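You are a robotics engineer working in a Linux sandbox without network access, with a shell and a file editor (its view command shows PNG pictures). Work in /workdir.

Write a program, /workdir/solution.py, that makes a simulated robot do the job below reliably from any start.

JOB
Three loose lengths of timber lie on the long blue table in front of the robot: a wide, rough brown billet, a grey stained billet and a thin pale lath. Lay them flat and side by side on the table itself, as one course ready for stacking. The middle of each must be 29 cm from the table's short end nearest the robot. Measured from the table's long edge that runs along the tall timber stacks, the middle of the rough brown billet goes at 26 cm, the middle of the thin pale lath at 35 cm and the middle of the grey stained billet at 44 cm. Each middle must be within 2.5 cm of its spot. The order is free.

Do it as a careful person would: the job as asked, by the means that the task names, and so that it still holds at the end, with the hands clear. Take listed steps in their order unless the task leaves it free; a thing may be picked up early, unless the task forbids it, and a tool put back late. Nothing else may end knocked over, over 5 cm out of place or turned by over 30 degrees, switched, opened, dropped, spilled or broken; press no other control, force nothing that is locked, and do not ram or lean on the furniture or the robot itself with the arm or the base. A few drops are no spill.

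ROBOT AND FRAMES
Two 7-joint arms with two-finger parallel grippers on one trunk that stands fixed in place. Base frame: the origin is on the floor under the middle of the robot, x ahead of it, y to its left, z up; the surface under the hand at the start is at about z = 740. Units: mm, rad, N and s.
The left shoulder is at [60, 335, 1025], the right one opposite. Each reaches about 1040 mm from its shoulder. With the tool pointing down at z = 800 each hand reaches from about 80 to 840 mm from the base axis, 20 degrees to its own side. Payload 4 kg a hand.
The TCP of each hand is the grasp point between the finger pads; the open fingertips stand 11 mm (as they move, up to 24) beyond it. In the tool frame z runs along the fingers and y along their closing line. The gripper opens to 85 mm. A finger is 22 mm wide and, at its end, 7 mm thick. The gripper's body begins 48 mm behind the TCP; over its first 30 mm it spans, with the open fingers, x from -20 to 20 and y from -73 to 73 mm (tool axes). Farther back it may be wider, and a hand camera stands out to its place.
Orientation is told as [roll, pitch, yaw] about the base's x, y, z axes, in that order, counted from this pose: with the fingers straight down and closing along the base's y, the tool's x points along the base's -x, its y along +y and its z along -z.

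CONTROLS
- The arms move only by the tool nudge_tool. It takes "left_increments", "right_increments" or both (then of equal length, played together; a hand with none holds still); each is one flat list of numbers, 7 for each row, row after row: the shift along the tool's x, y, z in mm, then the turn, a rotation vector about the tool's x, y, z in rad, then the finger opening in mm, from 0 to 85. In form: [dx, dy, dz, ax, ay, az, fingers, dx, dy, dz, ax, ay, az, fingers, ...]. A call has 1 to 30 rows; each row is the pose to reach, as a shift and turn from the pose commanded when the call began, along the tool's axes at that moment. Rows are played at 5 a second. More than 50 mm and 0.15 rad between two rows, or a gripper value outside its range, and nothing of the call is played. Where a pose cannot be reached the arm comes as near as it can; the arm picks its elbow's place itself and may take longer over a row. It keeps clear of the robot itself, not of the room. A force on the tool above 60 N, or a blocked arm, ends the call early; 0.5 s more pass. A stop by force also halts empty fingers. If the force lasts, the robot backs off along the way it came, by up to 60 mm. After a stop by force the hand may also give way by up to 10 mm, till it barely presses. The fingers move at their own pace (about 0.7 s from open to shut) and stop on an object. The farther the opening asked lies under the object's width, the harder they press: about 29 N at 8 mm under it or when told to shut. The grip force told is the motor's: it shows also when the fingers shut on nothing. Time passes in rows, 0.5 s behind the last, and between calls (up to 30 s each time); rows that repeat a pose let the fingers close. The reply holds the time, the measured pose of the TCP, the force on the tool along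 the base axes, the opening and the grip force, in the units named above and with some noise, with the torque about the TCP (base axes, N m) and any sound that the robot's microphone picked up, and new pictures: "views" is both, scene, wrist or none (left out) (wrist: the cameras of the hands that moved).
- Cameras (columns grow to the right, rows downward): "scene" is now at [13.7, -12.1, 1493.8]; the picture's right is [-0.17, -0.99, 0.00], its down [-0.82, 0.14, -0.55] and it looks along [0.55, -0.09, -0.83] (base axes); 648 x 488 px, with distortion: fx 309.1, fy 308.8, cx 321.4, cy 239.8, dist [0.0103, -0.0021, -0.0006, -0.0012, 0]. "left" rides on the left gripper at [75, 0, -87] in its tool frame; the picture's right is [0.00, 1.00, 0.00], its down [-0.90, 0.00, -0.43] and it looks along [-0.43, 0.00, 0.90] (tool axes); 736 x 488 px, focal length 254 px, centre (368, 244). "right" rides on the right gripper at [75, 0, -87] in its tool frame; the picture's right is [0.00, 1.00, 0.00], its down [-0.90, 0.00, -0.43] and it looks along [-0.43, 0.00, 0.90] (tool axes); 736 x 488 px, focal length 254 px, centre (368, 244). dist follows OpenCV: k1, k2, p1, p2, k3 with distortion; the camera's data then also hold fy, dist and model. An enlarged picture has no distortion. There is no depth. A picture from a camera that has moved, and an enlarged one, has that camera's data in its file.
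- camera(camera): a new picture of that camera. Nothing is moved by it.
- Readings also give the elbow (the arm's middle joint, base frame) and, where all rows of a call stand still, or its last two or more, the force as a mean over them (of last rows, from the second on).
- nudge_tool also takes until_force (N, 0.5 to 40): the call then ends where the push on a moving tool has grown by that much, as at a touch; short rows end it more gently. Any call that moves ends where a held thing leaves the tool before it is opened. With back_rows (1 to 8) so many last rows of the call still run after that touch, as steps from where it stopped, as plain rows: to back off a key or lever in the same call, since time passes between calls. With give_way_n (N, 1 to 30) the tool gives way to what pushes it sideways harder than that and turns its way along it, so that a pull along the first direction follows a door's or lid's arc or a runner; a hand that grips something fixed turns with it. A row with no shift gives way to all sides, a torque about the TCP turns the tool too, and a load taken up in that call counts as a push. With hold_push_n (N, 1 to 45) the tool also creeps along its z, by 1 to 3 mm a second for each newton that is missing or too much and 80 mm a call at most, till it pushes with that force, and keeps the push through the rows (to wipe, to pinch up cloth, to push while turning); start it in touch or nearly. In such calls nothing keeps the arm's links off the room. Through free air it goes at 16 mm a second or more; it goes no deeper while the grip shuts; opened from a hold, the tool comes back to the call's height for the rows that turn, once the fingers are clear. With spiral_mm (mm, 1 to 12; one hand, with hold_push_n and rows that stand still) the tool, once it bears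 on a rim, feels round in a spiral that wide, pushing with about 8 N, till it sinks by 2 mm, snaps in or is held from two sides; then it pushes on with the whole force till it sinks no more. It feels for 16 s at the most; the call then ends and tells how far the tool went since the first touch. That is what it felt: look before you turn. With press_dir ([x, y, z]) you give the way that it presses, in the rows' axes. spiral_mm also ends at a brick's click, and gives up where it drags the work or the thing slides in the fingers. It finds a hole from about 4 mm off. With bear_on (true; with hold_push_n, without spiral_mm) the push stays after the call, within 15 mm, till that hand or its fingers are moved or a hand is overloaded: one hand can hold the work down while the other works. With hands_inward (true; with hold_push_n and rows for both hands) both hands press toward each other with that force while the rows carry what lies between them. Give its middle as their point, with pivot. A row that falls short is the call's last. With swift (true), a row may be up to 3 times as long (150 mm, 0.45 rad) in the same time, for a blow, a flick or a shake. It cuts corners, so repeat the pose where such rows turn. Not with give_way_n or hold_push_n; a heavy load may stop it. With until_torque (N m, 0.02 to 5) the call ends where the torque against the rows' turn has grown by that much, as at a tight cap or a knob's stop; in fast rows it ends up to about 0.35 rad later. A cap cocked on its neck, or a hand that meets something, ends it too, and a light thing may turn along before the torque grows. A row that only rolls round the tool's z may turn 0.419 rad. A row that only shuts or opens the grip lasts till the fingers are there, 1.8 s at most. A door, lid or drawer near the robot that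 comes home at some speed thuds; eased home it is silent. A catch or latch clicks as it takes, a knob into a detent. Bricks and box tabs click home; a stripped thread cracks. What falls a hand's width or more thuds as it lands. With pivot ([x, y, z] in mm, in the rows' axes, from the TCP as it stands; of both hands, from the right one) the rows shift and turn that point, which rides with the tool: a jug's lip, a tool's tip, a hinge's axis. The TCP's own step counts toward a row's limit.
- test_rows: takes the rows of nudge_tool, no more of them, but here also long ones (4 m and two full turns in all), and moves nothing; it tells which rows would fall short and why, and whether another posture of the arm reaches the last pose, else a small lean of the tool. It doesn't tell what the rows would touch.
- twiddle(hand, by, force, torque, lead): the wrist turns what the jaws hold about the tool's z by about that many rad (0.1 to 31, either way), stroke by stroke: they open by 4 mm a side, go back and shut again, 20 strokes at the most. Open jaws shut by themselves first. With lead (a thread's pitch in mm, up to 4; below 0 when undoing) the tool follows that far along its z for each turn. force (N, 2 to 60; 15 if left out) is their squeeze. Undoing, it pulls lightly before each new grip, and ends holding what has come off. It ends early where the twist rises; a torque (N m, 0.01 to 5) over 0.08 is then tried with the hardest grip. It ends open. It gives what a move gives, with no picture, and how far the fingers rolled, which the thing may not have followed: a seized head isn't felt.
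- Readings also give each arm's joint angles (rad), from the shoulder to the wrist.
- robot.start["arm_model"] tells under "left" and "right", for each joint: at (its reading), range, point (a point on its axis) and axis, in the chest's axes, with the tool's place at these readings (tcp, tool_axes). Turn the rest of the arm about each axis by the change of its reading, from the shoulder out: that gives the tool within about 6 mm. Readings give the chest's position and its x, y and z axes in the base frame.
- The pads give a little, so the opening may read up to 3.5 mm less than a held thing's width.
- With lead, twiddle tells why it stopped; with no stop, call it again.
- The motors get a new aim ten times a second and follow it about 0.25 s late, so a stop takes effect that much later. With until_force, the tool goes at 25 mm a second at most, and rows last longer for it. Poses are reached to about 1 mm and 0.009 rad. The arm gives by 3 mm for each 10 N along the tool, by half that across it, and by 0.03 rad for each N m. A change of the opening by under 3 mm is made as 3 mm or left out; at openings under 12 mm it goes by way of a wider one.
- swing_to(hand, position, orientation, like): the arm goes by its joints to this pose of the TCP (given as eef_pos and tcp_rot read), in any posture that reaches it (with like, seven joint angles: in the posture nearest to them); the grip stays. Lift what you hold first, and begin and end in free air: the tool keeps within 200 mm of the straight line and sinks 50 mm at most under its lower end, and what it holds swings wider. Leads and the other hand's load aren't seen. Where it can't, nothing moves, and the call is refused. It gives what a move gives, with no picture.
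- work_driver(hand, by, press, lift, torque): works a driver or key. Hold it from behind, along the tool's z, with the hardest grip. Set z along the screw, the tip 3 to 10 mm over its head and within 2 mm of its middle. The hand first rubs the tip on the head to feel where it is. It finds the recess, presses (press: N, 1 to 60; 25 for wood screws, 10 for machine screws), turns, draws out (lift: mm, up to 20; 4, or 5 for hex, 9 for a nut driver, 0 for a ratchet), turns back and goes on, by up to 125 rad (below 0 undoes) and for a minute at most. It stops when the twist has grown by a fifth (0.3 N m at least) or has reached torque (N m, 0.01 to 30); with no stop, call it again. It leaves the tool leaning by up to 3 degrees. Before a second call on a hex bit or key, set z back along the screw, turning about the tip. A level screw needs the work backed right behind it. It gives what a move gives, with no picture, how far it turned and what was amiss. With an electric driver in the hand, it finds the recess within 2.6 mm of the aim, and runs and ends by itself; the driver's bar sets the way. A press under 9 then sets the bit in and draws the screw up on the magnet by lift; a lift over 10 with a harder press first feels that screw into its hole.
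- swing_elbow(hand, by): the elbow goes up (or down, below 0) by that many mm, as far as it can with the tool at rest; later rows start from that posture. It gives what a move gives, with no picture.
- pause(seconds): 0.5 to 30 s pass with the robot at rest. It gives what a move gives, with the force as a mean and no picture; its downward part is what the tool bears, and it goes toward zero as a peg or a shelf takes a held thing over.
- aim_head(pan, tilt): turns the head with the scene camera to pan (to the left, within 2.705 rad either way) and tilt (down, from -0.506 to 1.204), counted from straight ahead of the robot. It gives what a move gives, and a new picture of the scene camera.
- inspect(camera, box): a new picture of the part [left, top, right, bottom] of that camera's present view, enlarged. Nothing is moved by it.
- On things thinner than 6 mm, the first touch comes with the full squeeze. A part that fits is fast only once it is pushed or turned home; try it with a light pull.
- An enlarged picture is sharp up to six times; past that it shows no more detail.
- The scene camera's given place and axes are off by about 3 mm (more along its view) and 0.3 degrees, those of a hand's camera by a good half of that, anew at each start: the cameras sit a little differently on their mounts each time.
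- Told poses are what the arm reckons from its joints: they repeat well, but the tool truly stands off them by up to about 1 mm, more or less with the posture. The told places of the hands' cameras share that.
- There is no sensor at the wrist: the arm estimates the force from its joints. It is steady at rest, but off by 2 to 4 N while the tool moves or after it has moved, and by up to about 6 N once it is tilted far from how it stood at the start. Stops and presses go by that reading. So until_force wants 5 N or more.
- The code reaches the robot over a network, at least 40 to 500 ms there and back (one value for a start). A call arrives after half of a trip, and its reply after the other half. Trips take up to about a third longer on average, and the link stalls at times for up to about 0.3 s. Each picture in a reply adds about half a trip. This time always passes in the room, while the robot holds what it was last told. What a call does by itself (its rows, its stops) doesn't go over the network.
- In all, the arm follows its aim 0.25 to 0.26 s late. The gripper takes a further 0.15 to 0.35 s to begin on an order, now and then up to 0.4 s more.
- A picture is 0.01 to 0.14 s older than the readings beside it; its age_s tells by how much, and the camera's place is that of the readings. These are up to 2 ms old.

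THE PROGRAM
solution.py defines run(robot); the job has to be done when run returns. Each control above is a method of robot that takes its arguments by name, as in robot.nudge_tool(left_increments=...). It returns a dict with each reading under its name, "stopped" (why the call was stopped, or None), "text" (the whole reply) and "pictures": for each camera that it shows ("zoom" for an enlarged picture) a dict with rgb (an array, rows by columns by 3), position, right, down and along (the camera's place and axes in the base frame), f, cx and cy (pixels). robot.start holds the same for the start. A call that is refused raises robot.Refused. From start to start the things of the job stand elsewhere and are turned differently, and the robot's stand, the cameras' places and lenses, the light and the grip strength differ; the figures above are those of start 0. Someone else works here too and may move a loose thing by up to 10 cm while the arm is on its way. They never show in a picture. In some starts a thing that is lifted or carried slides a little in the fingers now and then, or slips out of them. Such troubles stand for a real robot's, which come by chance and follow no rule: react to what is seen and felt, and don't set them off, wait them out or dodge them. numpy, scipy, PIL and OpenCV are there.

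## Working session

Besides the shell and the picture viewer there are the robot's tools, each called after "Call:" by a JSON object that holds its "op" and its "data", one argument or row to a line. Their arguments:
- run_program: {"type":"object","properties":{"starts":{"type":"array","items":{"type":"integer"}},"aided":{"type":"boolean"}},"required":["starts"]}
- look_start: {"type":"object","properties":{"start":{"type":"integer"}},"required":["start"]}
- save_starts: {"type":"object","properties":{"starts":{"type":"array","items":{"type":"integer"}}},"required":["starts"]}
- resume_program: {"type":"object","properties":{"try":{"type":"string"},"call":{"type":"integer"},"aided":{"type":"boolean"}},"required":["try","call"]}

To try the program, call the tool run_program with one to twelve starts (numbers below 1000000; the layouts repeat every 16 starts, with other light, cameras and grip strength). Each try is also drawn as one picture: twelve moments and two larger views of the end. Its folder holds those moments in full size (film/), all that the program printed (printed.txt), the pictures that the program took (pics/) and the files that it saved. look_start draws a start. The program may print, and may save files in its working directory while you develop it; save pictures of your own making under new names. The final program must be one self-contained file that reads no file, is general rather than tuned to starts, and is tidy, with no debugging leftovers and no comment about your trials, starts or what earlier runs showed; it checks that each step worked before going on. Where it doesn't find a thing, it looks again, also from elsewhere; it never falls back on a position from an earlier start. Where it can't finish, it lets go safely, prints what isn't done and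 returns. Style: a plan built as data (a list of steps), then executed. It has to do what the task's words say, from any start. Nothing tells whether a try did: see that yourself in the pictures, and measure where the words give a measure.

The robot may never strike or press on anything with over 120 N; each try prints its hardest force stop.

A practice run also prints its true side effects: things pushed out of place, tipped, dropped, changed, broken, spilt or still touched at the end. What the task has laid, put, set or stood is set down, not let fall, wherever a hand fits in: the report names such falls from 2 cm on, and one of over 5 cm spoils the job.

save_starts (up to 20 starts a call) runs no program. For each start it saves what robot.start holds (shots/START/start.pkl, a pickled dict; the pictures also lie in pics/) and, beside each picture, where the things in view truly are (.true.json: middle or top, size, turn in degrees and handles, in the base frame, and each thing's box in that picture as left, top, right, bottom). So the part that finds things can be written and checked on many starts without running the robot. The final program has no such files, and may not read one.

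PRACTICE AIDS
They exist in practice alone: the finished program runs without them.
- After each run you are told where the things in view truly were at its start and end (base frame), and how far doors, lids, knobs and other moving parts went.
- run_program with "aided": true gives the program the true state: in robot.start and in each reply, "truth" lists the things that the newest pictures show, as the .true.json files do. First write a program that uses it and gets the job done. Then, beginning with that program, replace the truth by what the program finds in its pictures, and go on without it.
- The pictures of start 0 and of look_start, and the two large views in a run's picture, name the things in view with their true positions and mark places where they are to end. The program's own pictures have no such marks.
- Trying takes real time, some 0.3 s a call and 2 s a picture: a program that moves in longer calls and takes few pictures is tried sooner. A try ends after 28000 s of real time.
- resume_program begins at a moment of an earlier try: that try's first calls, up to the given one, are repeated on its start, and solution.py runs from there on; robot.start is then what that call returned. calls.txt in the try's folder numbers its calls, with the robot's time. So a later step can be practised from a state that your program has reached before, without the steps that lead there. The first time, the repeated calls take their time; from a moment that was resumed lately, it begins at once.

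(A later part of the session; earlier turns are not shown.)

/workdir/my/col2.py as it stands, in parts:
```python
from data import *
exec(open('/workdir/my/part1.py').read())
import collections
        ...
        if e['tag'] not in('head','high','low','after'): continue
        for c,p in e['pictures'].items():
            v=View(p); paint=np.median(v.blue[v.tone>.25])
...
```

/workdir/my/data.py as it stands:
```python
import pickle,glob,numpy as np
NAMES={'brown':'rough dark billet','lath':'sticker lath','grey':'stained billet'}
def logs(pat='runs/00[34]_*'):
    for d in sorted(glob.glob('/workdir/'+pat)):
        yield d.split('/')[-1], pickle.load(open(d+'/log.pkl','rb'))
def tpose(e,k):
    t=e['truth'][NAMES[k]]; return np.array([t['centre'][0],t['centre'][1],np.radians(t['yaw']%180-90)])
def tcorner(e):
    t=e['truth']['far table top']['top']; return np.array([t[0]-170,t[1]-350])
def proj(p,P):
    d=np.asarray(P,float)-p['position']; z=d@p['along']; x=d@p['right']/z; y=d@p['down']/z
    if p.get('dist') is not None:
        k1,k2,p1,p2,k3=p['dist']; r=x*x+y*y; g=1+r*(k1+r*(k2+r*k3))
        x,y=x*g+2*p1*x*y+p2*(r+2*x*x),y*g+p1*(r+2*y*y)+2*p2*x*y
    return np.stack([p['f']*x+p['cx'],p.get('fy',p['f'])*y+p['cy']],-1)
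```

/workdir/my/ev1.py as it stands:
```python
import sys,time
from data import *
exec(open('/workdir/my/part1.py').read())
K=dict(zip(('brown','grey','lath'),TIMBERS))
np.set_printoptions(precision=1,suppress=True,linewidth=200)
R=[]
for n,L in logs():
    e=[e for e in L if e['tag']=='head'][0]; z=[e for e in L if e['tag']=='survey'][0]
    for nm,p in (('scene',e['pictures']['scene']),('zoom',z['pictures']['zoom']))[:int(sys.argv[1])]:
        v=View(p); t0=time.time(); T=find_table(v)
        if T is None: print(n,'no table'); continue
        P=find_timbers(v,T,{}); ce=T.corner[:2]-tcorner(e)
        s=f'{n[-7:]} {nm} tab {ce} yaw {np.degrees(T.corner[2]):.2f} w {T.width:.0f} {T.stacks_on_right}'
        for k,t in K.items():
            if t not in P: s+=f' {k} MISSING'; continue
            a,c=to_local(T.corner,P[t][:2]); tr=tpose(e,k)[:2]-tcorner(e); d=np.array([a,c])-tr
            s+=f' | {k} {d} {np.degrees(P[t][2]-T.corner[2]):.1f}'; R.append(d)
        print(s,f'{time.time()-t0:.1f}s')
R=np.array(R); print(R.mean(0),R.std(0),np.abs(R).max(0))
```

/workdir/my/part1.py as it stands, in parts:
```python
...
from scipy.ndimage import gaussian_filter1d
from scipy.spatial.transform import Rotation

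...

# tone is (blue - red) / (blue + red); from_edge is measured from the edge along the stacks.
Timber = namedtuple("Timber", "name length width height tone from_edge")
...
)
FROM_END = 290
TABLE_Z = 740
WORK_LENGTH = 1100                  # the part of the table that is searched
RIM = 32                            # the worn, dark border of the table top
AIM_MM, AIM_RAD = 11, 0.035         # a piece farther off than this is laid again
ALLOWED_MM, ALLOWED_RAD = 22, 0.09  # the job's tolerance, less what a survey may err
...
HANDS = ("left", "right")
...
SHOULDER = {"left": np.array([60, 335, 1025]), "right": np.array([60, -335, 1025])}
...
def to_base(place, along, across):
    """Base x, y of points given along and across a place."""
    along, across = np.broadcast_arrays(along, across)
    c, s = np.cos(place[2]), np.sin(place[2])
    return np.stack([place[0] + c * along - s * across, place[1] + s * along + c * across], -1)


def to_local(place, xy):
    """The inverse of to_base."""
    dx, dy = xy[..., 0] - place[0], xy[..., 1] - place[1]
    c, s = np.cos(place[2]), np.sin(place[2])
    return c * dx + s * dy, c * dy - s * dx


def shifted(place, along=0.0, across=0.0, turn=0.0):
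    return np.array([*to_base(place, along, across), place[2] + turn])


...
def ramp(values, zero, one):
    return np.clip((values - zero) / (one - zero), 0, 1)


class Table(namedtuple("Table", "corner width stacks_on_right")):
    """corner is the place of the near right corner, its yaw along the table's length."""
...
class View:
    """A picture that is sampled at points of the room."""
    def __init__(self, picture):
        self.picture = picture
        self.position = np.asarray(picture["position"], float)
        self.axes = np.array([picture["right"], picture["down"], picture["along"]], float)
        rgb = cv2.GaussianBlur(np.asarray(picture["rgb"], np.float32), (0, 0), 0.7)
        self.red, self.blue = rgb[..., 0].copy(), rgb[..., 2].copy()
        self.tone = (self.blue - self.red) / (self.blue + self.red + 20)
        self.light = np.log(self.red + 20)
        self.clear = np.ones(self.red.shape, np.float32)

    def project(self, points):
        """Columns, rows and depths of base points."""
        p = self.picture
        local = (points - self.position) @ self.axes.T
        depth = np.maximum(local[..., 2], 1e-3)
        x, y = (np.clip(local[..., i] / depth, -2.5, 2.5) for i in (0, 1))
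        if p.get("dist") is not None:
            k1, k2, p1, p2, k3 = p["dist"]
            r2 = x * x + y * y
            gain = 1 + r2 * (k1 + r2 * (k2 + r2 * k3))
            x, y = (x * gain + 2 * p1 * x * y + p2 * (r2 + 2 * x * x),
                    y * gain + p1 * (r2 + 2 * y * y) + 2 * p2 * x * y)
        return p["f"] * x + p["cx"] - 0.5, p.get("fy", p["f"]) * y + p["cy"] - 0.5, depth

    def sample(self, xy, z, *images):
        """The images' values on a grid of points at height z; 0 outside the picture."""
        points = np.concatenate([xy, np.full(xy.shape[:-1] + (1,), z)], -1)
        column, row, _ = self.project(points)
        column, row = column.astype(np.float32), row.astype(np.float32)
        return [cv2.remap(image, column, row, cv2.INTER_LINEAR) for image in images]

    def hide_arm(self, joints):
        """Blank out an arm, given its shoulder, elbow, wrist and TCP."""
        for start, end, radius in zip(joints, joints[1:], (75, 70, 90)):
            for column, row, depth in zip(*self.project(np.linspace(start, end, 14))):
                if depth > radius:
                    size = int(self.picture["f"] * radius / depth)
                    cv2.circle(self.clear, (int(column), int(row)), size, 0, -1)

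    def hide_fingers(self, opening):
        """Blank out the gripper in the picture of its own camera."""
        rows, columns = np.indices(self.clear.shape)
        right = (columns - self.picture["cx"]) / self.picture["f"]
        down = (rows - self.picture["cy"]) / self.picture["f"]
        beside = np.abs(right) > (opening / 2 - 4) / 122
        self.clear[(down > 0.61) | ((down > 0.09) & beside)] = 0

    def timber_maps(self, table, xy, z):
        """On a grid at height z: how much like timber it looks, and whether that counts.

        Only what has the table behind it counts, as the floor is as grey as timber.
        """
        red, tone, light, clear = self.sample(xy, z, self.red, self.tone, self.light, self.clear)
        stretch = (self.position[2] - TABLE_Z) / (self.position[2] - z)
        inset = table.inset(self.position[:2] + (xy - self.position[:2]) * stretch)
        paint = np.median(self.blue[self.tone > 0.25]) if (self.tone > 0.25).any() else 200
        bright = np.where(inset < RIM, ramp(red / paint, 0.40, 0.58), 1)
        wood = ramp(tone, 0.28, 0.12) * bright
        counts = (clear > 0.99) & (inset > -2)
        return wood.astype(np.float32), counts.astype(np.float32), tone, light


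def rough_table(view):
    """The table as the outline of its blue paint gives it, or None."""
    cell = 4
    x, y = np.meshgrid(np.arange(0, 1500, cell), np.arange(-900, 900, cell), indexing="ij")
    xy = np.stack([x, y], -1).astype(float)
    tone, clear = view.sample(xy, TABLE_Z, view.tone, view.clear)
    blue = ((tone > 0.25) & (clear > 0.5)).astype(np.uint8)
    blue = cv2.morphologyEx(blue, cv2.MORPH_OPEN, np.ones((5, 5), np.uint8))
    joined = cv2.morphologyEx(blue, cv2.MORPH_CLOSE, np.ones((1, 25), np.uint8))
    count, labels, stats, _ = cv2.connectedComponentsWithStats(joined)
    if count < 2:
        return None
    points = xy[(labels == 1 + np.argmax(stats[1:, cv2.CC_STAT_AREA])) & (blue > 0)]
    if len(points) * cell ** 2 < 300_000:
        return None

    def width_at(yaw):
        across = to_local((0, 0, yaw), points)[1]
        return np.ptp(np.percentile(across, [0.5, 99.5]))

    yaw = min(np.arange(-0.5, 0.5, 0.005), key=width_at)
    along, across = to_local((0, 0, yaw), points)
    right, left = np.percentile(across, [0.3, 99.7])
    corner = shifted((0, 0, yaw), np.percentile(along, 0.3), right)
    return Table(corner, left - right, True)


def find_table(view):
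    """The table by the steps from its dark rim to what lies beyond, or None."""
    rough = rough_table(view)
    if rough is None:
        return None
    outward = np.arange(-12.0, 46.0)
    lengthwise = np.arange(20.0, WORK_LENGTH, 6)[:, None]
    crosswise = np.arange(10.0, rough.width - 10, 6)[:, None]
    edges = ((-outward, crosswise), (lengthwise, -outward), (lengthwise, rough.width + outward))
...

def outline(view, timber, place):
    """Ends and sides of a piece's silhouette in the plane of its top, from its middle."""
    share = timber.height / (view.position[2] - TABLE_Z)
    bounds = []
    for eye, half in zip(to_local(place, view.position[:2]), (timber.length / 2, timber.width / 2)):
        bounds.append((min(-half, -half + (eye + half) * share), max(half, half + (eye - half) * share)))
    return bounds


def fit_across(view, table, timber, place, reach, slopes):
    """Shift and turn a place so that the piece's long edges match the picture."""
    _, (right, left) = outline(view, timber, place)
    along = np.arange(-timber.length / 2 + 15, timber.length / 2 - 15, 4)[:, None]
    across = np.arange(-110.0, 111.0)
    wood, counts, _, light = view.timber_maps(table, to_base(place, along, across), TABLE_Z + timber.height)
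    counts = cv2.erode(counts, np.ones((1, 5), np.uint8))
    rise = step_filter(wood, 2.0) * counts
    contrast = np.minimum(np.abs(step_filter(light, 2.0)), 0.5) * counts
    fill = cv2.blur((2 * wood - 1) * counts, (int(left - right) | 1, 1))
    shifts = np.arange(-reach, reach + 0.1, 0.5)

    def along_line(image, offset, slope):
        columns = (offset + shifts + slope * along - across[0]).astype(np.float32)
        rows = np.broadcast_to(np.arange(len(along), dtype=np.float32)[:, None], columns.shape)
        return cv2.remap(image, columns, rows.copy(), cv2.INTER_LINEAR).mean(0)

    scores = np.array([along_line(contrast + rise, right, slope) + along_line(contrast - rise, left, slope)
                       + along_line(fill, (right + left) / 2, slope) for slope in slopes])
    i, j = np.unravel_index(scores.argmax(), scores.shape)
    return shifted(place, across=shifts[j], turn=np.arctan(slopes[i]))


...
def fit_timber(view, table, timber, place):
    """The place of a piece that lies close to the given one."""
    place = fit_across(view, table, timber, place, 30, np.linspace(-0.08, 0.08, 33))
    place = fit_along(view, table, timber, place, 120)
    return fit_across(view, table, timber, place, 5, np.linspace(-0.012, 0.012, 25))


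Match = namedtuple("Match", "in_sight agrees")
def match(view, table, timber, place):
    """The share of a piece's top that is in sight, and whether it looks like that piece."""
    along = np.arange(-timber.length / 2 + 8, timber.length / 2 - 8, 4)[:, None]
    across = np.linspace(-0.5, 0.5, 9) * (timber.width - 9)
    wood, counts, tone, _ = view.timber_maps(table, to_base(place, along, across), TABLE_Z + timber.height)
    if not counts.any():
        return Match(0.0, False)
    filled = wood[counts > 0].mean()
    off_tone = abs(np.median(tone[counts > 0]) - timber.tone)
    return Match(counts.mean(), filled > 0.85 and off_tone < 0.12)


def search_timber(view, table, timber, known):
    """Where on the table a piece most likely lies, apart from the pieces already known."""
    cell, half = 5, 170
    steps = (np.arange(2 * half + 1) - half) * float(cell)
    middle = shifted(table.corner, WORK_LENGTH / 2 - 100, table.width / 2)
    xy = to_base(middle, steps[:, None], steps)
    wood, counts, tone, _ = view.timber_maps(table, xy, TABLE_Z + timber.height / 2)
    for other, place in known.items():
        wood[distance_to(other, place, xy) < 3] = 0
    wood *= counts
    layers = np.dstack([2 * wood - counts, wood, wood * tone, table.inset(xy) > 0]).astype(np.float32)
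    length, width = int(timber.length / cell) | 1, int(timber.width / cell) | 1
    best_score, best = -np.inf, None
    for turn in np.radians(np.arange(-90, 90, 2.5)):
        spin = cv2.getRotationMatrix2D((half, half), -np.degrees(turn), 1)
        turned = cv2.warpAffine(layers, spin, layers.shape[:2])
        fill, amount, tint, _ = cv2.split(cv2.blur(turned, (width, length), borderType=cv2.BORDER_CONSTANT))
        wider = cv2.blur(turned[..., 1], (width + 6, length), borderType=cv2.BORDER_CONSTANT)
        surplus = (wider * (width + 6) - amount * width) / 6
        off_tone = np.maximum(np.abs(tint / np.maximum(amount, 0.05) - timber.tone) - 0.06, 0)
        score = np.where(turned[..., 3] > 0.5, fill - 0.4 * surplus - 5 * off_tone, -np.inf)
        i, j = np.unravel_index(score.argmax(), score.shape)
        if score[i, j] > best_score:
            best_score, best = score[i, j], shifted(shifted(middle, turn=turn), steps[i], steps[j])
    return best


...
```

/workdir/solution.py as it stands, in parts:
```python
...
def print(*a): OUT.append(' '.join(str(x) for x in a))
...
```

```bash
cd /workdir/my; python3 - <<'EOF'
s=open('part1.py').read()
def rep(a,b):
    global s
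    assert s.count(a)==1,(a,s.count(a)); s=s.replace(a,b)
def between(a,b,new):
    global s
    i=s.index(a); j=s.index(b,i); s=s[:i]+new+s[j:]
rep("from scipy.spatial.transform","from scipy.optimize import least_squares\nfrom scipy.spatial.transform")
between("# tone is (blue","FROM_END =",'''# tone is (blue - red) / (blue + red), shade the red against the blue of the table's paint;
# from_edge is the middle's distance from the table's edge along the stacks.
Timber = namedtuple("Timber", "name length width height tone shade from_edge")
TIMBERS = (
    Timber("rough brown billet", 554, 65, 22, -0.18, 0.88, 260),
    Timber("grey stained billet", 490, 50, 24, 0.05, 0.72, 440),
    Timber("thin pale lath", 500, 30, 20, -0.02, 1.12, 350),
)
''')
rep("WORK_LENGTH = 1100 ","PAINT_TONE = 0.25                   # the table's paint is bluer than this\nWORK_LENGTH = 1100 ")
between("        self.red, self.blue =","    def project",'''        red, blue = rgb[..., 0], rgb[..., 2]
        self.tone = (blue - red) / (blue + red + 20)
        paint = blue[self.tone > PAINT_TONE]
        self.shade = red / (np.median(paint) if paint.size else np.float32(200))
        self.clear = np.ones(red.shape, np.float32)

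''')
between("        red, tone, light, clear = self.sample","def rough_table",'''        tone, shade, clear = self.sample(xy, z, self.tone, self.shade, self.clear)
        stretch = (self.position[2] - TABLE_Z) / (self.position[2] - z)
        inset = table.inset(self.position[:2] + (xy - self.position[:2]) * stretch)
        bright = np.where(inset < RIM, ramp(shade, 0.40, 0.58), ramp(shade, 0.12, 0.30))
        wood = ramp(tone, 0.28, 0.12) * bright
        counts = (clear > 0.99) & (inset > -2)
        return wood.astype(np.float32), counts.astype(np.float32), tone, shade


def step_filter(values, sigma):
    """The rise of values along their rows, scaled so that a sharp step gives its height."""
    return gaussian_filter1d(values, sigma, axis=1, order=1, mode="nearest") * sigma * 2.5


''')
rep("(tone > 0.25) & (clear","(tone > PAINT_TONE) & (clear")
between("def find_table","def outline",'''def edge_points(view, xy):
    """On rows of points that run outward over an edge: the paint's ends, and the rim's ends."""
    tone, shade, clear = view.sample(xy, TABLE_Z, view.tone, view.shade, view.clear)
    step = step_filter(shade, 2.5)
    paint_ends, rim_ends = [], []
    for i in np.flatnonzero(clear.min(1) > 0.99):
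        painted = np.flatnonzero(tone[i] > PAINT_TONE)
        if painted.size and painted[-1] < 60 and shade[i, painted[-1] + 6] < 0.55:
            paint_ends.append(xy[i, painted[-1]])
        j = 28 + step[i, 28:-8].argmax()
        if step[i, j] > 0.12 and shade[i, j - 6] < 0.45 and shade[i, j + 7] > 0.48:
            rim_ends.append(xy[i, j])
    return np.reshape(paint_ends, (-1, 2)), np.reshape(rim_ends, (-1, 2))


def find_table(view):
    """The table, or None. An edge that timber hides is told by the paint and the rim's width."""
    rough = rough_table(view)
    if rough is None:
        return None
    outward = np.arange(-30.0, 42.0)
    lengthwise = np.arange(30.0, WORK_LENGTH, 6)[:, None]
    crosswise = np.arange(20.0, rough.width - 20, 6)[:, None]
    rows = ((-outward, crosswise), (lengthwise, -outward), (lengthwise, rough.width + outward))
    edges = [edge_points(view, to_base(rough.corner, along, across)) for along, across in rows]
    if min(len(paint_ends) for paint_ends, _ in edges) < 20 or sum(len(e[1]) for e in edges) < 40:
        return None

    def misfit(guess):
        corner, width, rim = guess[:3], guess[3], guess[4]

        def inset(side, points):
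            along, across = to_local(corner, points)
            return (along, across, width - across)[side]

        return np.concatenate([np.r_[0.25 * (inset(side, paint_ends) - rim), inset(side, rim_ends)]
                               for side, (paint_ends, rim_ends) in enumerate(edges)])

    first = [*shifted(rough.corner, -12, -12), rough.width + 24, 18]
    best = least_squares(misfit, first, loss="soft_l1", f_scale=1.5, x_scale=[1, 1, 1e-3, 1, 1]).x
    corner, width = shifted(best[:3], along=END_FACE), best[3]

    def timber_share(across):
        xy = to_base(corner, lengthwise + 500, across)
        return (view.sample(xy, TABLE_Z, view.tone)[0] < -0.03).mean()

    beyond = np.arange(50.0, 500.0, 10)
    return Table(corner, width, timber_share(-beyond) >= timber_share(width + beyond))


def oddness(timber, tone, shade):
    """How far a colour is from that of a piece; 0 within what light and cameras change."""
    return (5 * np.maximum(np.abs(tone - timber.tone) - 0.06, 0)
            + 2.5 * np.maximum(np.abs(shade - timber.shade) - 0.17, 0))


''')
rep("AIM_MM, AIM_RAD =","END_FACE = 3                        # how much of the top's end face the head sees\nAIM_MM, AIM_RAD =")
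rep("wood, counts, _, light = view","wood, counts, _, shade = view")
rep("step_filter(light, 2.0)), 0.5)","step_filter(shade, 2.0)), 0.4)")
rep("wood, counts, tone, _ = view.timber_maps(table, to_base","wood, counts, tone, shade = view.timber_maps(table, to_base")
between("    off_tone = abs(np.median","def search_timber",'''    odd = oddness(timber, np.median(tone[counts > 0]), np.median(shade[counts > 0]))
    return Match(counts.mean(), filled > 0.85 and odd < 0.3)


''')
rep("wood, counts, tone, _ = view.timber_maps(table, xy","wood, counts, tone, shade = view.timber_maps(table, xy")
between("    layers = np.dstack","        i, j = np.unravel_index(score.argmax(), score.shape)\n        if score",'''    layers = [2 * wood - counts, wood, wood * tone, wood * shade, np.float32(table.inset(xy) > 0)]
    length, width = int(timber.length / cell) | 1, int(timber.width / cell) | 1

    def mean_over(image, cells_across):
        return cv2.blur(image, (cells_across, length), borderType=cv2.BORDER_CONSTANT)

    best_score, best = -np.inf, None
    for turn in np.radians(np.arange(-90, 90, 2.5)):
        spin = cv2.getRotationMatrix2D((half, half), -np.degrees(turn), 1)
        *turned, on_table = (cv2.warpAffine(layer, spin, layer.shape) for layer in layers)
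        fill, amount, tones, shades = (mean_over(layer, width) for layer in turned)
        surplus = (mean_over(turned[1], width + 6) * (width + 6) - amount * width) / 6
        amount = np.maximum(amount, 0.05)
        score = fill - 0.3 * surplus - oddness(timber, tones / amount, shades / amount)
        score[on_table < 0.5] = -np.inf
''')
open('part1.py','w').write(s)
EOF
python3 ev1.py 1
```

```text
_start1 scene tab [-3.5  6.6] yaw -0.05 w 674 True | brown [-5.  -6.6] 0.1 | grey [-10.   -5.6] -0.2 | lath [ -5.  -11.1] -0.1 1.1s
start13 scene tab [-7.8  7.4] yaw -0.10 w 677 True | brown [-1.  -7.9] -0.1 grey MISSING | lath [-2.  -9.4] 0.0 1.0s
_start2 scene tab [-7.7  4.8] yaw -0.10 w 680 True | brown [ 0.  -7.1] 0.0 | grey [  4.  -12.6] 0.2 | lath [ 1.  -8.1] 0.0 0.9s
_start3 scene tab [-1.8 -7.4] yaw -0.16 w 697 True | brown [9.  4.8] -0.4 | grey [4.  3.8] 0.3 | lath [4.  8.4] 0.0 0.9s
_start4 scene tab [-4.4  3.2] yaw 0.09 w 678 True | brown [ 6.  -6.4] -0.1 | grey [ 3.  -8.3] -0.6 | lath [ 2.  -9.4] 0.1 1.0s
_start5 scene tab [-2.3  4.2] yaw 0.02 w 683 True | brown [ 5.  -1.3] -0.1 | grey [9.  3.2] -0.1 | lath [ 2.  -4.3] 0.0 1.0s
start10 scene tab [0.3 4.7] yaw -0.02 w 684 True | brown [ 5. -6.] -0.1 | grey [5. 0.] -0.4 | lath [ 3. -5.] 0.0 1.1s
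start11 scene tab [-0.2  7.2] yaw -0.14 w 681 True | brown [ 5.  -4.5] 0.1 | grey [ 3.  -9.5] 0.3 | lath [ 2. -7.] 0.2 1.0s
start12 scene tab [ 1.1 -3. ] yaw -0.17 w 684 True | brown [ 8.  -4.7] -0.4 | grey [ 1.  -8.7] 0.3 | lath [ 3.  -4.1] 0.0 0.9s
start14 scene tab [-0.1  3.9] yaw -0.05 w 686 True | brown [10.  -5.4] -0.2 | grey [ 1. -7.] 0.3 | lath [ 4.  -1.9] 0.0 1.0s
start15 scene tab [1.4 6.8] yaw -0.12 w 677 True | brown [ 4.  -5.1] -0.2 | grey [ -6.  -15.2] 0.3 | lath [  2.  -10.1] 0.1 1.0s
start18 scene tab [-1.2  1.8] yaw 0.03 w 688 True | brown [10.  -3.9] -0.1 | grey [ 7.  -3.9] 0.3 | lath [ 7.  -0.9] 0.0 1.0s
start20 scene tab [1.2 4.6] yaw 0.33 w 686 True | brown [ 8.  -5.8] -0.1 | grey [ 6.  -1.3] -0.6 | lath [ 4.  -3.8] 0.1 1.0s
start29 scene tab [4.6 2.6] yaw -0.10 w 684 True | brown [ 5.  -4.9] -0.2 grey MISSING | lath [ 3.  -2.9] 0.0 0.9s
_start6 scene tab [-3.8 -0.6] yaw -0.03 w 693 True | brown [9.  1.6] -0.3 | grey [9.  9.7] -0.1 | lath [7.  4.7] 0.0 0.9s
_start7 scene tab [-0.5  4.9] yaw -0.03 w 681 True | brown [ 2.  -7.2] -0.1 | grey [  5.  -12.7] 0.3 | lath [ 0.  -8.7] 0.0 0.9s
_start8 scene tab [-1.4 11. ] yaw 0.03 w 686 True | brown [ 7.  -6.2] 0.0 | grey [7.  1.3] 0.1 | lath [ 3.  -4.7] 0.0 0.9s
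_start9 scene tab [-4.1  5. ] yaw 0.26 w 685 True | brown [ 5.  -5.4] -0.1 | grey [ 9.  -6.9] 0.2 | lath [ 3.  -4.4] 0.0 1.0s
[ 3.7 -4.6] [4.1 5. ] [10.  15.2]
```

```bash
cd /workdir/my; cat > vis3.py <<'EOF'
from data import *
exec(open('/workdir/my/part1.py').read())
ims=[]
for n,L in logs():
    if n.split('start')[1] not in ('13','29','3','12'): continue
    e=[e for e in L if e['tag']=='head'][0]; v=View(e['pictures']['scene']); T=find_table(v)
    c=np.array([*tcorner(e),0])
    if n.endswith(('13','29')):
        t=TIMBERS[1]; g=search_timber(v,T,t,{}); f=fit_timber(v,T,t,g); print(n,g,f,tpose(e,'grey'),match(v,T,t,f),match(v,T,t,tpose(e,'grey')))
        xy=to_base(c,np.arange(700,-120,-1.2)[:,None],np.arange(720,520,-1.))
        im=v.sample(xy,764,v.picture['rgb'])[0].copy(); w,cn,_,_=v.timber_maps(T,xy,764)
        ims+=[im,(np.dstack([w,w*cn,cn])*255).astype(np.uint8)]
    else:
        r=rough_table(v); pe,re=edge_points(v,to_base(r.corner,np.arange(30.0, WORK_LENGTH, 6)[:, None],-np.arange(-30.0, 42.0)))
        xy=to_base(c,np.arange(1100,-130,-1.8)[:,None],np.arange(100,-100,-1.)); im=v.sample(xy,740,v.picture['rgb'])[0].copy()
        for P,col in((pe,(0,255,0)),(re,(255,0,0))):
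            for a,b in zip(*to_local(c,P)): cv2.circle(im,(int(100-b),int((1100-a)/1.8)),1,col,-1)
        ims.append(im)
cv2.imwrite('a.png',np.hstack(ims)[...,::-1])
EOF
python3 vis3.py
```

```text
003_start13 [ 4.23268422e+02  2.60631868e+02 -1.70977188e-03] [ 4.17274477e+02  2.62672113e+02 -5.70973055e-03] [429. 260.   0.] Match(in_sight=np.float32(0.88235295), agrees=np.False_) Match(in_sight=np.float32(0.90756303), agrees=np.True_)
004_start29 [ 4.40793499e+02  2.59430212e+02 -1.80558322e-03] [ 4.32802712e+02  2.64484648e+02 -6.80554155e-03] [429. 260.   0.] Match(in_sight=np.float32(0.8907563), agrees=np.False_) Match(in_sight=np.float32(0.88235295), agrees=np.True_)
```

View /workdir/my/a.png

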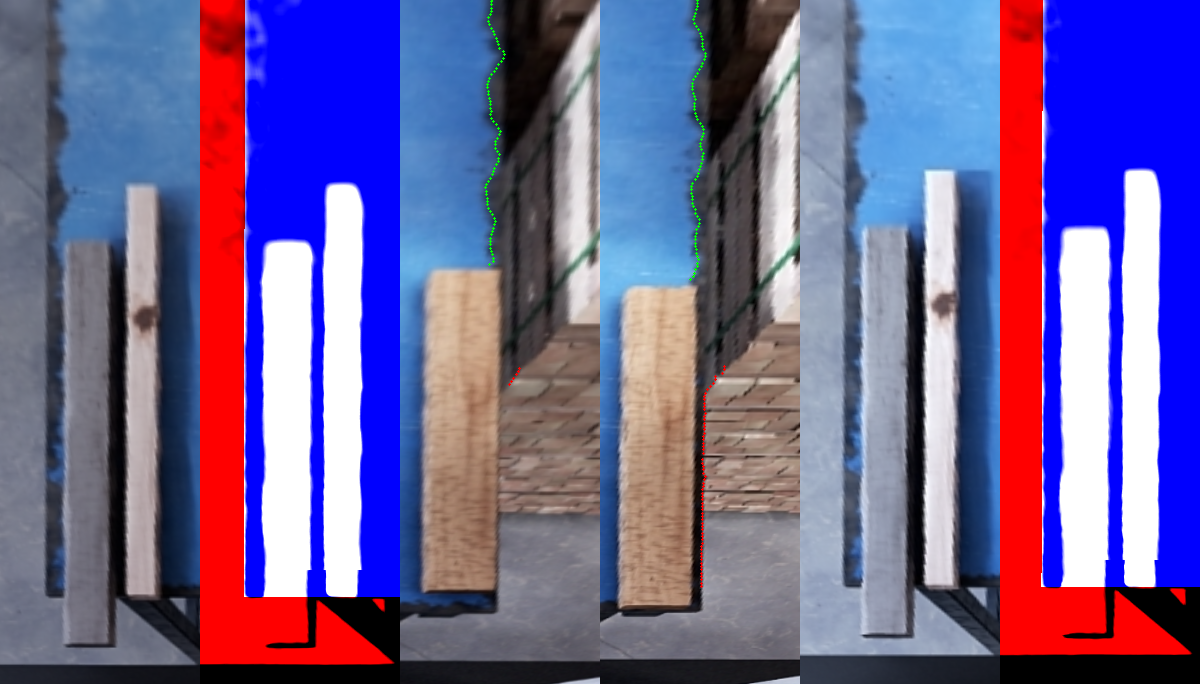

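```bash
cd /workdir/my; cat > ed.py <<'EOF'
class Ed:
    def __init__(s,f): s.f=f; s.s=open(f).read()
    def rep(s,a,b):
        assert s.s.count(a)==1,(a,s.s.count(a)); s.s=s.s.replace(a,b)
    def between(s,a,b,new):
        i=s.s.index(a); j=s.s.index(b,i); s.s=s.s[:i]+new+s.s[j:]
    def save(s): open(s.f,'w').write(s.s)
EOF
python3 - <<'EOF'
from ed import Ed
e=Ed('part1.py')
e.rep("    return np.reshape(paint_ends, (-1, 2)), np.reshape(rim_ends, (-1, 2))","    if len(rim_ends) < 20:\n        rim_ends = []\n    return np.reshape(paint_ends, (-1, 2)), np.reshape(rim_ends, (-1, 2))")
e.rep("(int(left - right) | 1, 1))","(timber.width | 1, 1))")
e.between("    scores = np.array([along_line(contrast + rise","    i, j = np.unravel_index(scores.argmax()",'''    def score(slope):
        # A side face may be lit or black, so either its upper or its lower edge shows.
        half = timber.width / 2
        return (np.maximum(*(along_line(contrast + rise, edge, slope) for edge in (-half, right)))
                + np.maximum(*(along_line(contrast - rise, edge, slope) for edge in (half, left)))
                + along_line(fill, 0, slope))

    scores = np.array([score(slope) for slope in slopes])
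''')
e.rep("(timber.width - 9)","(timber.width - 14)")
e.save()
EOF
python3 ev1.py 1 | cut -c1-140
cat > ev2.py <<'EOF'
import sys,collections
from data import *
exec(open('/workdir/my/part1.py').read())
K=dict(zip(('brown','grey','lath'),TIMBERS))
np.set_printoptions(precision=1,suppress=True,linewidth=200)
S=collections.defaultdict(list); rng=np.random.default_rng(0)
R0=np.diag([-1.,1,-1])
for n,L in logs():
    e=[e for e in L if e['tag']=='head'][0]; T=find_table(View(e['pictures']['scene']))
    for e in L:
        if e['tag'] not in('high','low'): continue
        rd=e['read']; h=[c for c in e['pictures'] if c!='scene'][0]
        k=min(K,key=lambda k:abs(tpose(e,k)[1]-rd[h+'_eef_pos'][1])); t=K[k]; tr=tpose(e,k)
        for c,p in e['pictures'].items():
            v=View(p)
            if c=='scene':
                for hh in HANDS:
                    tcp=np.array(rd[hh+'_eef_pos']); v.hide_arm([SHOULDER[hh],np.array(rd[hh+'_elbow']),tcp+[0,0,310],tcp])
            else: v.hide_fingers(rd[h+'_opening'])
            g=tr+[rng.choice([-60,60]),rng.uniform(-15,15),rng.uniform(-.03,.03)]
            f=fit_timber(v,T,t,g); m=match(v,T,t,f); d=f-tr; d[2]=np.degrees(d[2])
            S[e['tag'],c=='scene',k].append([*d,m.in_sight,m.agrees])
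            if not m.agrees or abs(d[1])>(9 if c=='scene' else 3) or (abs(d[0])>14 and (c=='scene' or e['tag']=='high')): print(n,e['tag'],c,k,d,m)
for k,v in sorted(S.items()):
    v=np.array(v,float); print(k,'mean',v[:,:3].mean(0),'sd',v[:,:3].std(0),'max',np.abs(v[:,:3]).max(0),'sight %.2f-%.2f'%(v[:,3].min(),v[:,3].max()))
EOF
python3 ev2.py
```

```text
_start1 scene tab [-3.5  6.6] yaw -0.05 w 674 True | brown [-5.  -6.6] 0.1 | grey [-10.  -15.1] 0.0 | lath [ -5.  -11.1] -0.1 0.8s
start13 scene tab [-7.8  7.4] yaw -0.10 w 677 True | brown [-1.  -7.9] -0.1 | grey [ -4.  -13.4] 0.0 | lath [-2.  -9.4] 0.0 0.8s
_start2 scene tab [-7.7  4.8] yaw -0.10 w 680 True | brown [ 0.  -7.1] 0.0 | grey [  4.  -12.1] 0.0 | lath [ 1.  -8.1] 0.0 1.0s
_start3 scene tab [-1.8 -3.7] yaw -0.18 w 693 True | brown [9.  1.2] -0.3 | grey [4.  0.1] 0.3 | lath [6.  4.6] 0.0 0.9s
_start4 scene tab [-4.4  3.2] yaw 0.09 w 678 True | brown [ 6.  -6.4] -0.1 | grey [  4.  -11.9] 0.0 | lath [ 2.  -9.4] 0.0 0.9s
_start5 scene tab [-2.3  4.2] yaw 0.02 w 683 True | brown [5.  6.7] 0.0 | grey [ 6.  -6.8] -0.2 | lath [ 2.  -4.3] 0.0 0.9s
start10 scene tab [0.3 4.7] yaw -0.02 w 684 True | brown [ 5. -6.] -0.1 | grey [ 5. -9.] -0.6 | lath [ 3. -5.] 0.0 0.9s
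start11 scene tab [-0.2  7.2] yaw -0.14 w 681 True | brown [ 5.  -4.5] 0.2 | grey [  3.  -10.5] 0.0 | lath [ 2.  -7.5] 0.0 0.9s
start12 scene tab [ 1.1 -3. ] yaw -0.17 w 684 True | brown [ 8.  -4.7] -0.4 | grey [ 1.  -8.6] 0.2 | lath [ 3.  -4.1] 0.0 0.9s
start14 scene tab [-0.1  3.9] yaw -0.05 w 686 True | brown [10.  -4.9] -0.1 | grey [ 1.  -6.4] 0.2 | lath [ 4.  -1.9] 0.0 0.9s
start15 scene tab [1.4 6.8] yaw -0.12 w 677 True | brown [ 4.  -4.6] -0.3 | grey [ -6.  -15.1] 0.2 | lath [  2.  -10.6] 0.0 0.8s
start18 scene tab [-1.2  1.8] yaw 0.03 w 688 True | brown [10.  -3.9] -0.1 | grey [ 7.  -3.9] 0.0 | lath [ 7.  -1.4] 0.0 0.8s
start20 scene tab [1.2 4.6] yaw 0.33 w 686 True | brown [ 8.  -5.8] -0.1 | grey [ 6.  -4.8] 0.0 | lath [ 4.  -3.8] 0.1 1.0s
start29 scene tab [4.6 2.6] yaw -0.10 w 684 True | brown [ 5.  -4.9] -0.2 | grey [-1.  -6.9] 0.0 | lath [ 3.  -2.9] 0.0 0.8s
_start6 scene tab [-3.8  0.1] yaw -0.04 w 693 True | brown [9.  0.8] -0.3 | grey [9.  0.3] 0.0 | lath [6.  4.3] 0.0 0.9s
_start7 scene tab [-0.5  4.9] yaw -0.03 w 681 True | brown [ 2.  -7.2] -0.1 | grey [  5.  -11.7] 0.0 | lath [ 0.  -8.7] 0.0 0.8s
_start8 scene tab [-1.4 11. ] yaw 0.03 w 686 True | brown [ 7.  -6.2] 0.0 | grey [ 6.  -7.2] 0.0 | lath [ 3.  -4.7] 0.0 0.8s
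_start9 scene tab [-4.1  5. ] yaw 0.26 w 685 True | brown [ 5.  -5.4] -0.1 | grey [ 9.  -6.4] 0.0 | lath [ 3.  -4.4] 0.0 0.9s
[ 3.4 -5.8] [4.2 4.5] [10.  15.1]
003_start1 high scene lath [-60.2  -7.4  -0.6] Match(in_sight=np.float32(0.46280992), agrees=np.True_)
003_start1 low scene lath [51.  -8.5 -0.4] Match(in_sight=np.float32(0.24701561), agrees=np.True_)
003_start13 high scene brown [47.1  0.1  0.2] Match(in_sight=np.float32(0.44279835), agrees=np.True_)
003_start13 low scene brown [-60.   -1.4  -0.6] Match(in_sight=np.float32(0.30205762), agrees=np.True_)
003_start13 low scene lath [-60.   -2.7  -0.1] Match(in_sight=np.float32(0.38016528), agrees=np.True_)
003_start13 high scene grey [-59.6 -42.8  -4. ] Match(in_sight=0.0, agrees=False)
003_start13 low scene grey [ 60.2 -36.5  -4.2] Match(in_sight=0.0, agrees=False)
003_start2 high scene brown [34.2 -1.9 -0. ] Match(in_sight=np.float32(0.4633745), agrees=np.True_)
003_start2 low scene brown [33.8 -2.9 -0.3] Match(in_sight=np.float32(0.30288064), agrees=np.True_)
003_start2 high scene lath [59.9 -3.7 -0.2] Match(in_sight=np.float32(0.40312213), agrees=np.True_)
003_start2 low scene lath [-59.8  -3.9  -0.7] Match(in_sight=np.float32(0.24517906), agrees=np.True_)
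003_start2 high scene grey [  3.3 -18.6  -3.8] Match(in_sight=np.float32(0.0681606), agrees=np.True_)
003_start2 low scene grey [-59.7  -8.2  -3.8] Match(in_sight=np.float32(0.008403362), agrees=np.False_)
003_start4 low scene brown [-60.1   7.6   0.3] Match(in_sight=np.float32(0.3687243), agrees=np.True_)
003_start5 high scene brown [ 1.4 10.4 -0. ] Match(in_sight=np.float32(0.727572), agrees=np.True_)
003_start5 low scene brown [ 2.9 11.   0. ] Match(in_sight=np.float32(0.42880657), agrees=np.True_)
004_start12 high scene grey [  4.1 -12.    0.2] Match(in_sight=np.float32(0.82819796), agrees=np.True_)
004_start12 low scene grey [  3.7 -12.4   0.1] Match(in_sight=np.float32(0.44911298), agrees=np.True_)
004_start15 high right brown [-2.   3.1  0.2] Match(in_sight=np.float32(0.8), agrees=np.True_)
004_start18 high scene brown [40. -2. -0.] Match(in_sight=np.float32(0.45925927), agrees=np.True_)
004_start18 low scene brown [40.  -5.1 -0.8] Match(in_sight=np.float32(0.2888889), agrees=np.True_)
004_start18 high scene lath [-59.9   0.4  -0.4] Match(in_sight=np.float32(0.40495867), agrees=np.True_)
004_start18 low scene lath [-60.   -0.6  -1.2] Match(in_sight=np.float32(0.22038567), agrees=np.True_)
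004_start29 high scene brown [59.1 -2.8 -0.3] Match(in_sight=np.float32(0.4164609), agrees=np.True_)
004_start29 high right brown [ 2.3 -3.1 -0. ] Match(in_sight=np.float32(0.8), agrees=np.True_)
004_start29 low scene brown [-60.3  -3.6  -1. ] Match(in_sight=np.float32(0.27160493), agrees=np.True_)
004_start29 low scene grey [-59.7  -4.1   2.5] Match(in_sight=np.float32(0.21755369), agrees=np.True_)
004_start6 high scene lath [-60.    3.9  -0.2] Match(in_sight=np.float32(0.5665748), agrees=np.True_)
004_start6 low scene lath [14.1  4.  -0. ] Match(in_sight=np.float32(0.31955922), agrees=np.True_)
004_start7 high scene brown [-59.9  -2.2   0.1] Match(in_sight=np.float32(0.41399178), agrees=np.True_)
004_start7 low scene brown [59.9 -4.4 -0.6] Match(in_sight=np.float32(0.25185186), agrees=np.True_)
004_start7 high scene lath [16.2 -4.1  0.1] Match(in_sight=np.float32(0.49403122), agrees=np.True_)
004_start7 low scene lath [-59.9  -4.8  -0.5] Match(in_sight=np.float32(0.33608815), agrees=np.True_)
004_start9 high scene brown [-60.    1.    0.2] Match(in_sight=np.float32(0.51358026), agrees=np.True_)
004_start9 low scene brown [-60.    0.7  -0. ] Match(in_sight=np.float32(0.31934157), agrees=np.True_)
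('high', False, 'brown') mean [ 2.7 -0.3  0. ] sd [3.5 1.9 0.1] max [12.1  3.1  0.3] sight 0.71-0.82
('high', False, 'grey') mean [-0.2 -0.1  0.1] sd [2.5 1.3 0.2] max [6.2 2.5 0.5] sight 0.82-0.84
('high', False, 'lath') mean [ 1.7  0.1 -0. ] sd [2.6 1.4 0.1] max [5.  2.8 0.3] sight 0.83-0.84
('high', True, 'brown') mean [6.5 0.  0. ] sd [29.3  3.8  0.2] max [60.  10.4  0.5] sight 0.41-0.79
('high', True, 'grey') mean [ 0.5 -6.9 -0.4] sd [15.8 10.1  1.3] max [59.6 42.8  4. ] sight 0.00-0.84
('high', True, 'lath') mean [-4.1 -1.4 -0.1] sd [28.5  3.8  0.2] max [60.2  8.6  0.6] sight 0.40-0.69
('low', False, 'brown') mean [20.  -0.3 -0. ] sd [56.6  1.7  0.1] max [60.5  2.9  0.4] sight 0.40-0.45
('low', False, 'grey') mean [13.4 -0.5  0.1] sd [58.5  1.3  0.2] max [60.2  2.7  0.4] sight 0.50-0.51
('low', False, 'lath') mean [6.6 0.  0.1] sd [59.6  1.3  0.2] max [60.3  2.7  0.3] sight 0.51-0.51
('low', True, 'brown') mean [-3.   0.1 -0.2] sd [34.3  4.6  0.4] max [60.3 11.   1. ] sight 0.25-0.47
('low', True, 'grey') mean [-1.4 -5.7 -0.2] sd [25.   8.5  1.5] max [60.2 36.5  4.2] sight 0.00-0.46
('low', True, 'lath') mean [-8.6 -1.3 -0.1] sd [29.9  4.   0.4] max [60.   8.5  1.2] sight 0.22-0.38
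```

```bash
cd /workdir/my; cat > ev3.py <<'EOF'
import sys,collections
from data import *
exec(open('/workdir/my/part1.py').read())
K=dict(zip(('brown','grey','lath'),TIMBERS))
np.set_printoptions(precision=1,suppress=True,linewidth=200)
def axis(p):
    rgb=np.asarray(p['rgb'],np.float32); dark=ramp(rgb.max(2),100,60)[270:350]
    cx=int(p['cx']); left=dark[:,cx-150:cx-20][:,::-1]
    sh=np.arange(-20,21); c=np.array([np.abs(left-dark[:,cx+20+s:cx+150+s]).mean() for s in sh]); i=int(np.clip(c.argmin(),1,39))
    sub=(c[i-1]-c[i+1])/(2*(max(c[i-1],c[i+1])-c[i]))
    return (sh[i]+sub)/2, c[i]
A=[]
for n,L in logs():
    e=[e for e in L if e['tag']=='head'][0]; T=find_table(View(e['pictures']['scene'])); s=n[-7:]; hi={}
    for e in L:
        if e['tag'] not in('high','low'): continue
        rd=e['read']; h=[c for c in e['pictures'] if c!='scene'][0]; p=e['pictures'][h]
        k=min(K,key=lambda k:abs(tpose(e,k)[1]-rd[h+'_eef_pos'][1])); t=K[k]; tr=tpose(e,k)
        if e['tag']=='high': hi[k]=axis(p); continue
        v=View(p); v.hide_fingers(rd[h+'_opening']); f=fit_timber(v,T,t,tr+[0,4,.01]); a=hi[k]
        A.append([f[1]-tr[1],a[0]]); s+=f' | {k} {f[1]-tr[1]:.1f} ax {a[0]:.1f} ({a[1]:.2f})'
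        if k=='lath':
            g=tpose(e,'grey'); f2=fit_across(v,T,K['grey'],g+[0,-4,0],10,np.linspace(-.02,.02,21)); s+=f' gap {g[1]-tr[1]-40:.0f} err {f2[1]-f[1]-g[1]+tr[1]:.1f}'
    print(s)
A=np.array(A); co=np.polyfit(A[:,1],A[:,0],1); print(co*100,A[:,0].std(),(A[:,0]-np.polyval(co,A[:,1])).std())
EOF
python3 ev3.py
```

```text
_start1 | brown -3.5 ax -3.8 (0.14) | lath 1.0 ax 2.6 (0.12) gap 96 err -1.0 | grey 2.0 ax 2.7 (0.05)
start13 | brown 2.0 ax 2.7 (0.06) | lath 0.5 ax 1.2 (0.07) gap 16 err -5.5 | grey -1.0 ax 1.3 (0.05)
_start2 | brown 1.0 ax 0.3 (0.05) | lath 1.0 ax 3.7 (0.14) gap 99 err -12.5 | grey 0.5 ax 3.7 (0.08)
_start3 | brown 0.0 ax 2.4 (0.17) | lath -1.5 ax -4.1 (0.07) gap 49 err -9.5 | grey -2.0 ax -3.8 (0.07)
_start4 | brown 1.5 ax 1.6 (0.17) | lath -1.0 ax -1.2 (0.10) gap 122 err -13.0 | grey -1.0 ax -0.8 (0.10)
_start5 | brown -2.0 ax -1.7 (0.05) | lath -1.0 ax -1.8 (0.04) gap 88 err -1.0 | grey -2.0 ax -1.9 (0.11)
start10 | brown -0.5 ax -2.4 (0.20) | lath -1.5 ax -5.2 (0.11) gap 58 err -8.5 | grey -3.0 ax -5.3 (0.09)
start11 | brown 0.0 ax -0.2 (0.01) | lath -0.5 ax 0.8 (0.11) gap 65 err -9.0 | grey -0.5 ax 0.7 (0.09)
start12 | brown -1.5 ax -2.1 (0.17) | lath -1.0 ax -3.2 (0.07) gap 123 err 2.0 | grey -1.5 ax -3.1 (0.08)
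start14 | brown -1.5 ax -4.0 (0.09) | lath 1.0 ax 2.6 (0.10) gap 37 err -7.0 | grey 0.5 ax 2.5 (0.04)
start15 | brown 2.5 ax 4.4 (0.16) | lath 2.0 ax 1.7 (0.03) gap 114 err -16.0 | grey 1.5 ax 1.8 (0.04)
start18 | brown -1.0 ax -3.1 (0.04) | lath -2.5 ax -3.9 (0.09) gap 99 err -10.0 | grey -2.5 ax -3.8 (0.08)
start20 | brown -2.0 ax -5.2 (0.08) | lath 0.5 ax -1.3 (0.07) gap 122 err 2.5 | grey 0.0 ax -1.2 (0.08)
start29 | brown -3.0 ax -5.1 (0.03) | lath 0.5 ax 0.7 (0.11) gap 16 err -6.5 | grey -0.5 ax 0.6 (0.09)
_start6 | brown 1.0 ax 2.7 (0.12) | lath 0.0 ax 0.2 (0.10) gap 56 err -1.0 | grey -1.0 ax 0.2 (0.09)
_start7 | brown -1.0 ax -4.5 (0.15) | lath 0.5 ax 1.8 (0.12) gap 177 err -0.0 | grey -0.5 ax 1.8 (0.06)
_start8 | brown -1.5 ax -2.8 (0.07) | lath 1.5 ax 3.2 (0.18) gap 88 err -2.5 | grey 1.0 ax 3.3 (0.13)
_start9 | brown 2.5 ax 3.7 (0.05) | lath 1.5 ax 4.8 (0.11) gap 102 err -14.5 | grey 1.5 ax 4.8 (0.06)
[ 43.9 -18. ] 1.495949100708468 0.7371097421677374
```

```bash
cd /workdir/my; cat > vis4.py <<'EOF'
from data import *
exec(open('/workdir/my/part1.py').read())
ims=[]
for n,L in logs():
    if n.split('start')[1] not in ('13','29','14'): continue
    e=[e for e in L if e['tag']=='low'][1]; v=View(e['pictures']['left']); tr=tpose(e,'lath'); g=tpose(e,'grey')
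    if n.endswith('13'): ims.append(cv2.resize(v.picture['rgb'][:,150:600],(540,586))[:560])
    xy=to_base(tr,np.arange(160,-120,-.5)[:,None],np.arange(120,-50,-.5)); im=v.sample(xy,763,v.picture['rgb'])[0].copy()
    for y in (-15,15,g[1]-tr[1]-25,g[1]-tr[1]+25): im[::6,int((120-y)*2)]=(255,0,0)
    ims.append(im)
cv2.imwrite('a.png',np.hstack(ims)[...,::-1])
EOF
python3 vis4.py
```

```text
(no output)
```

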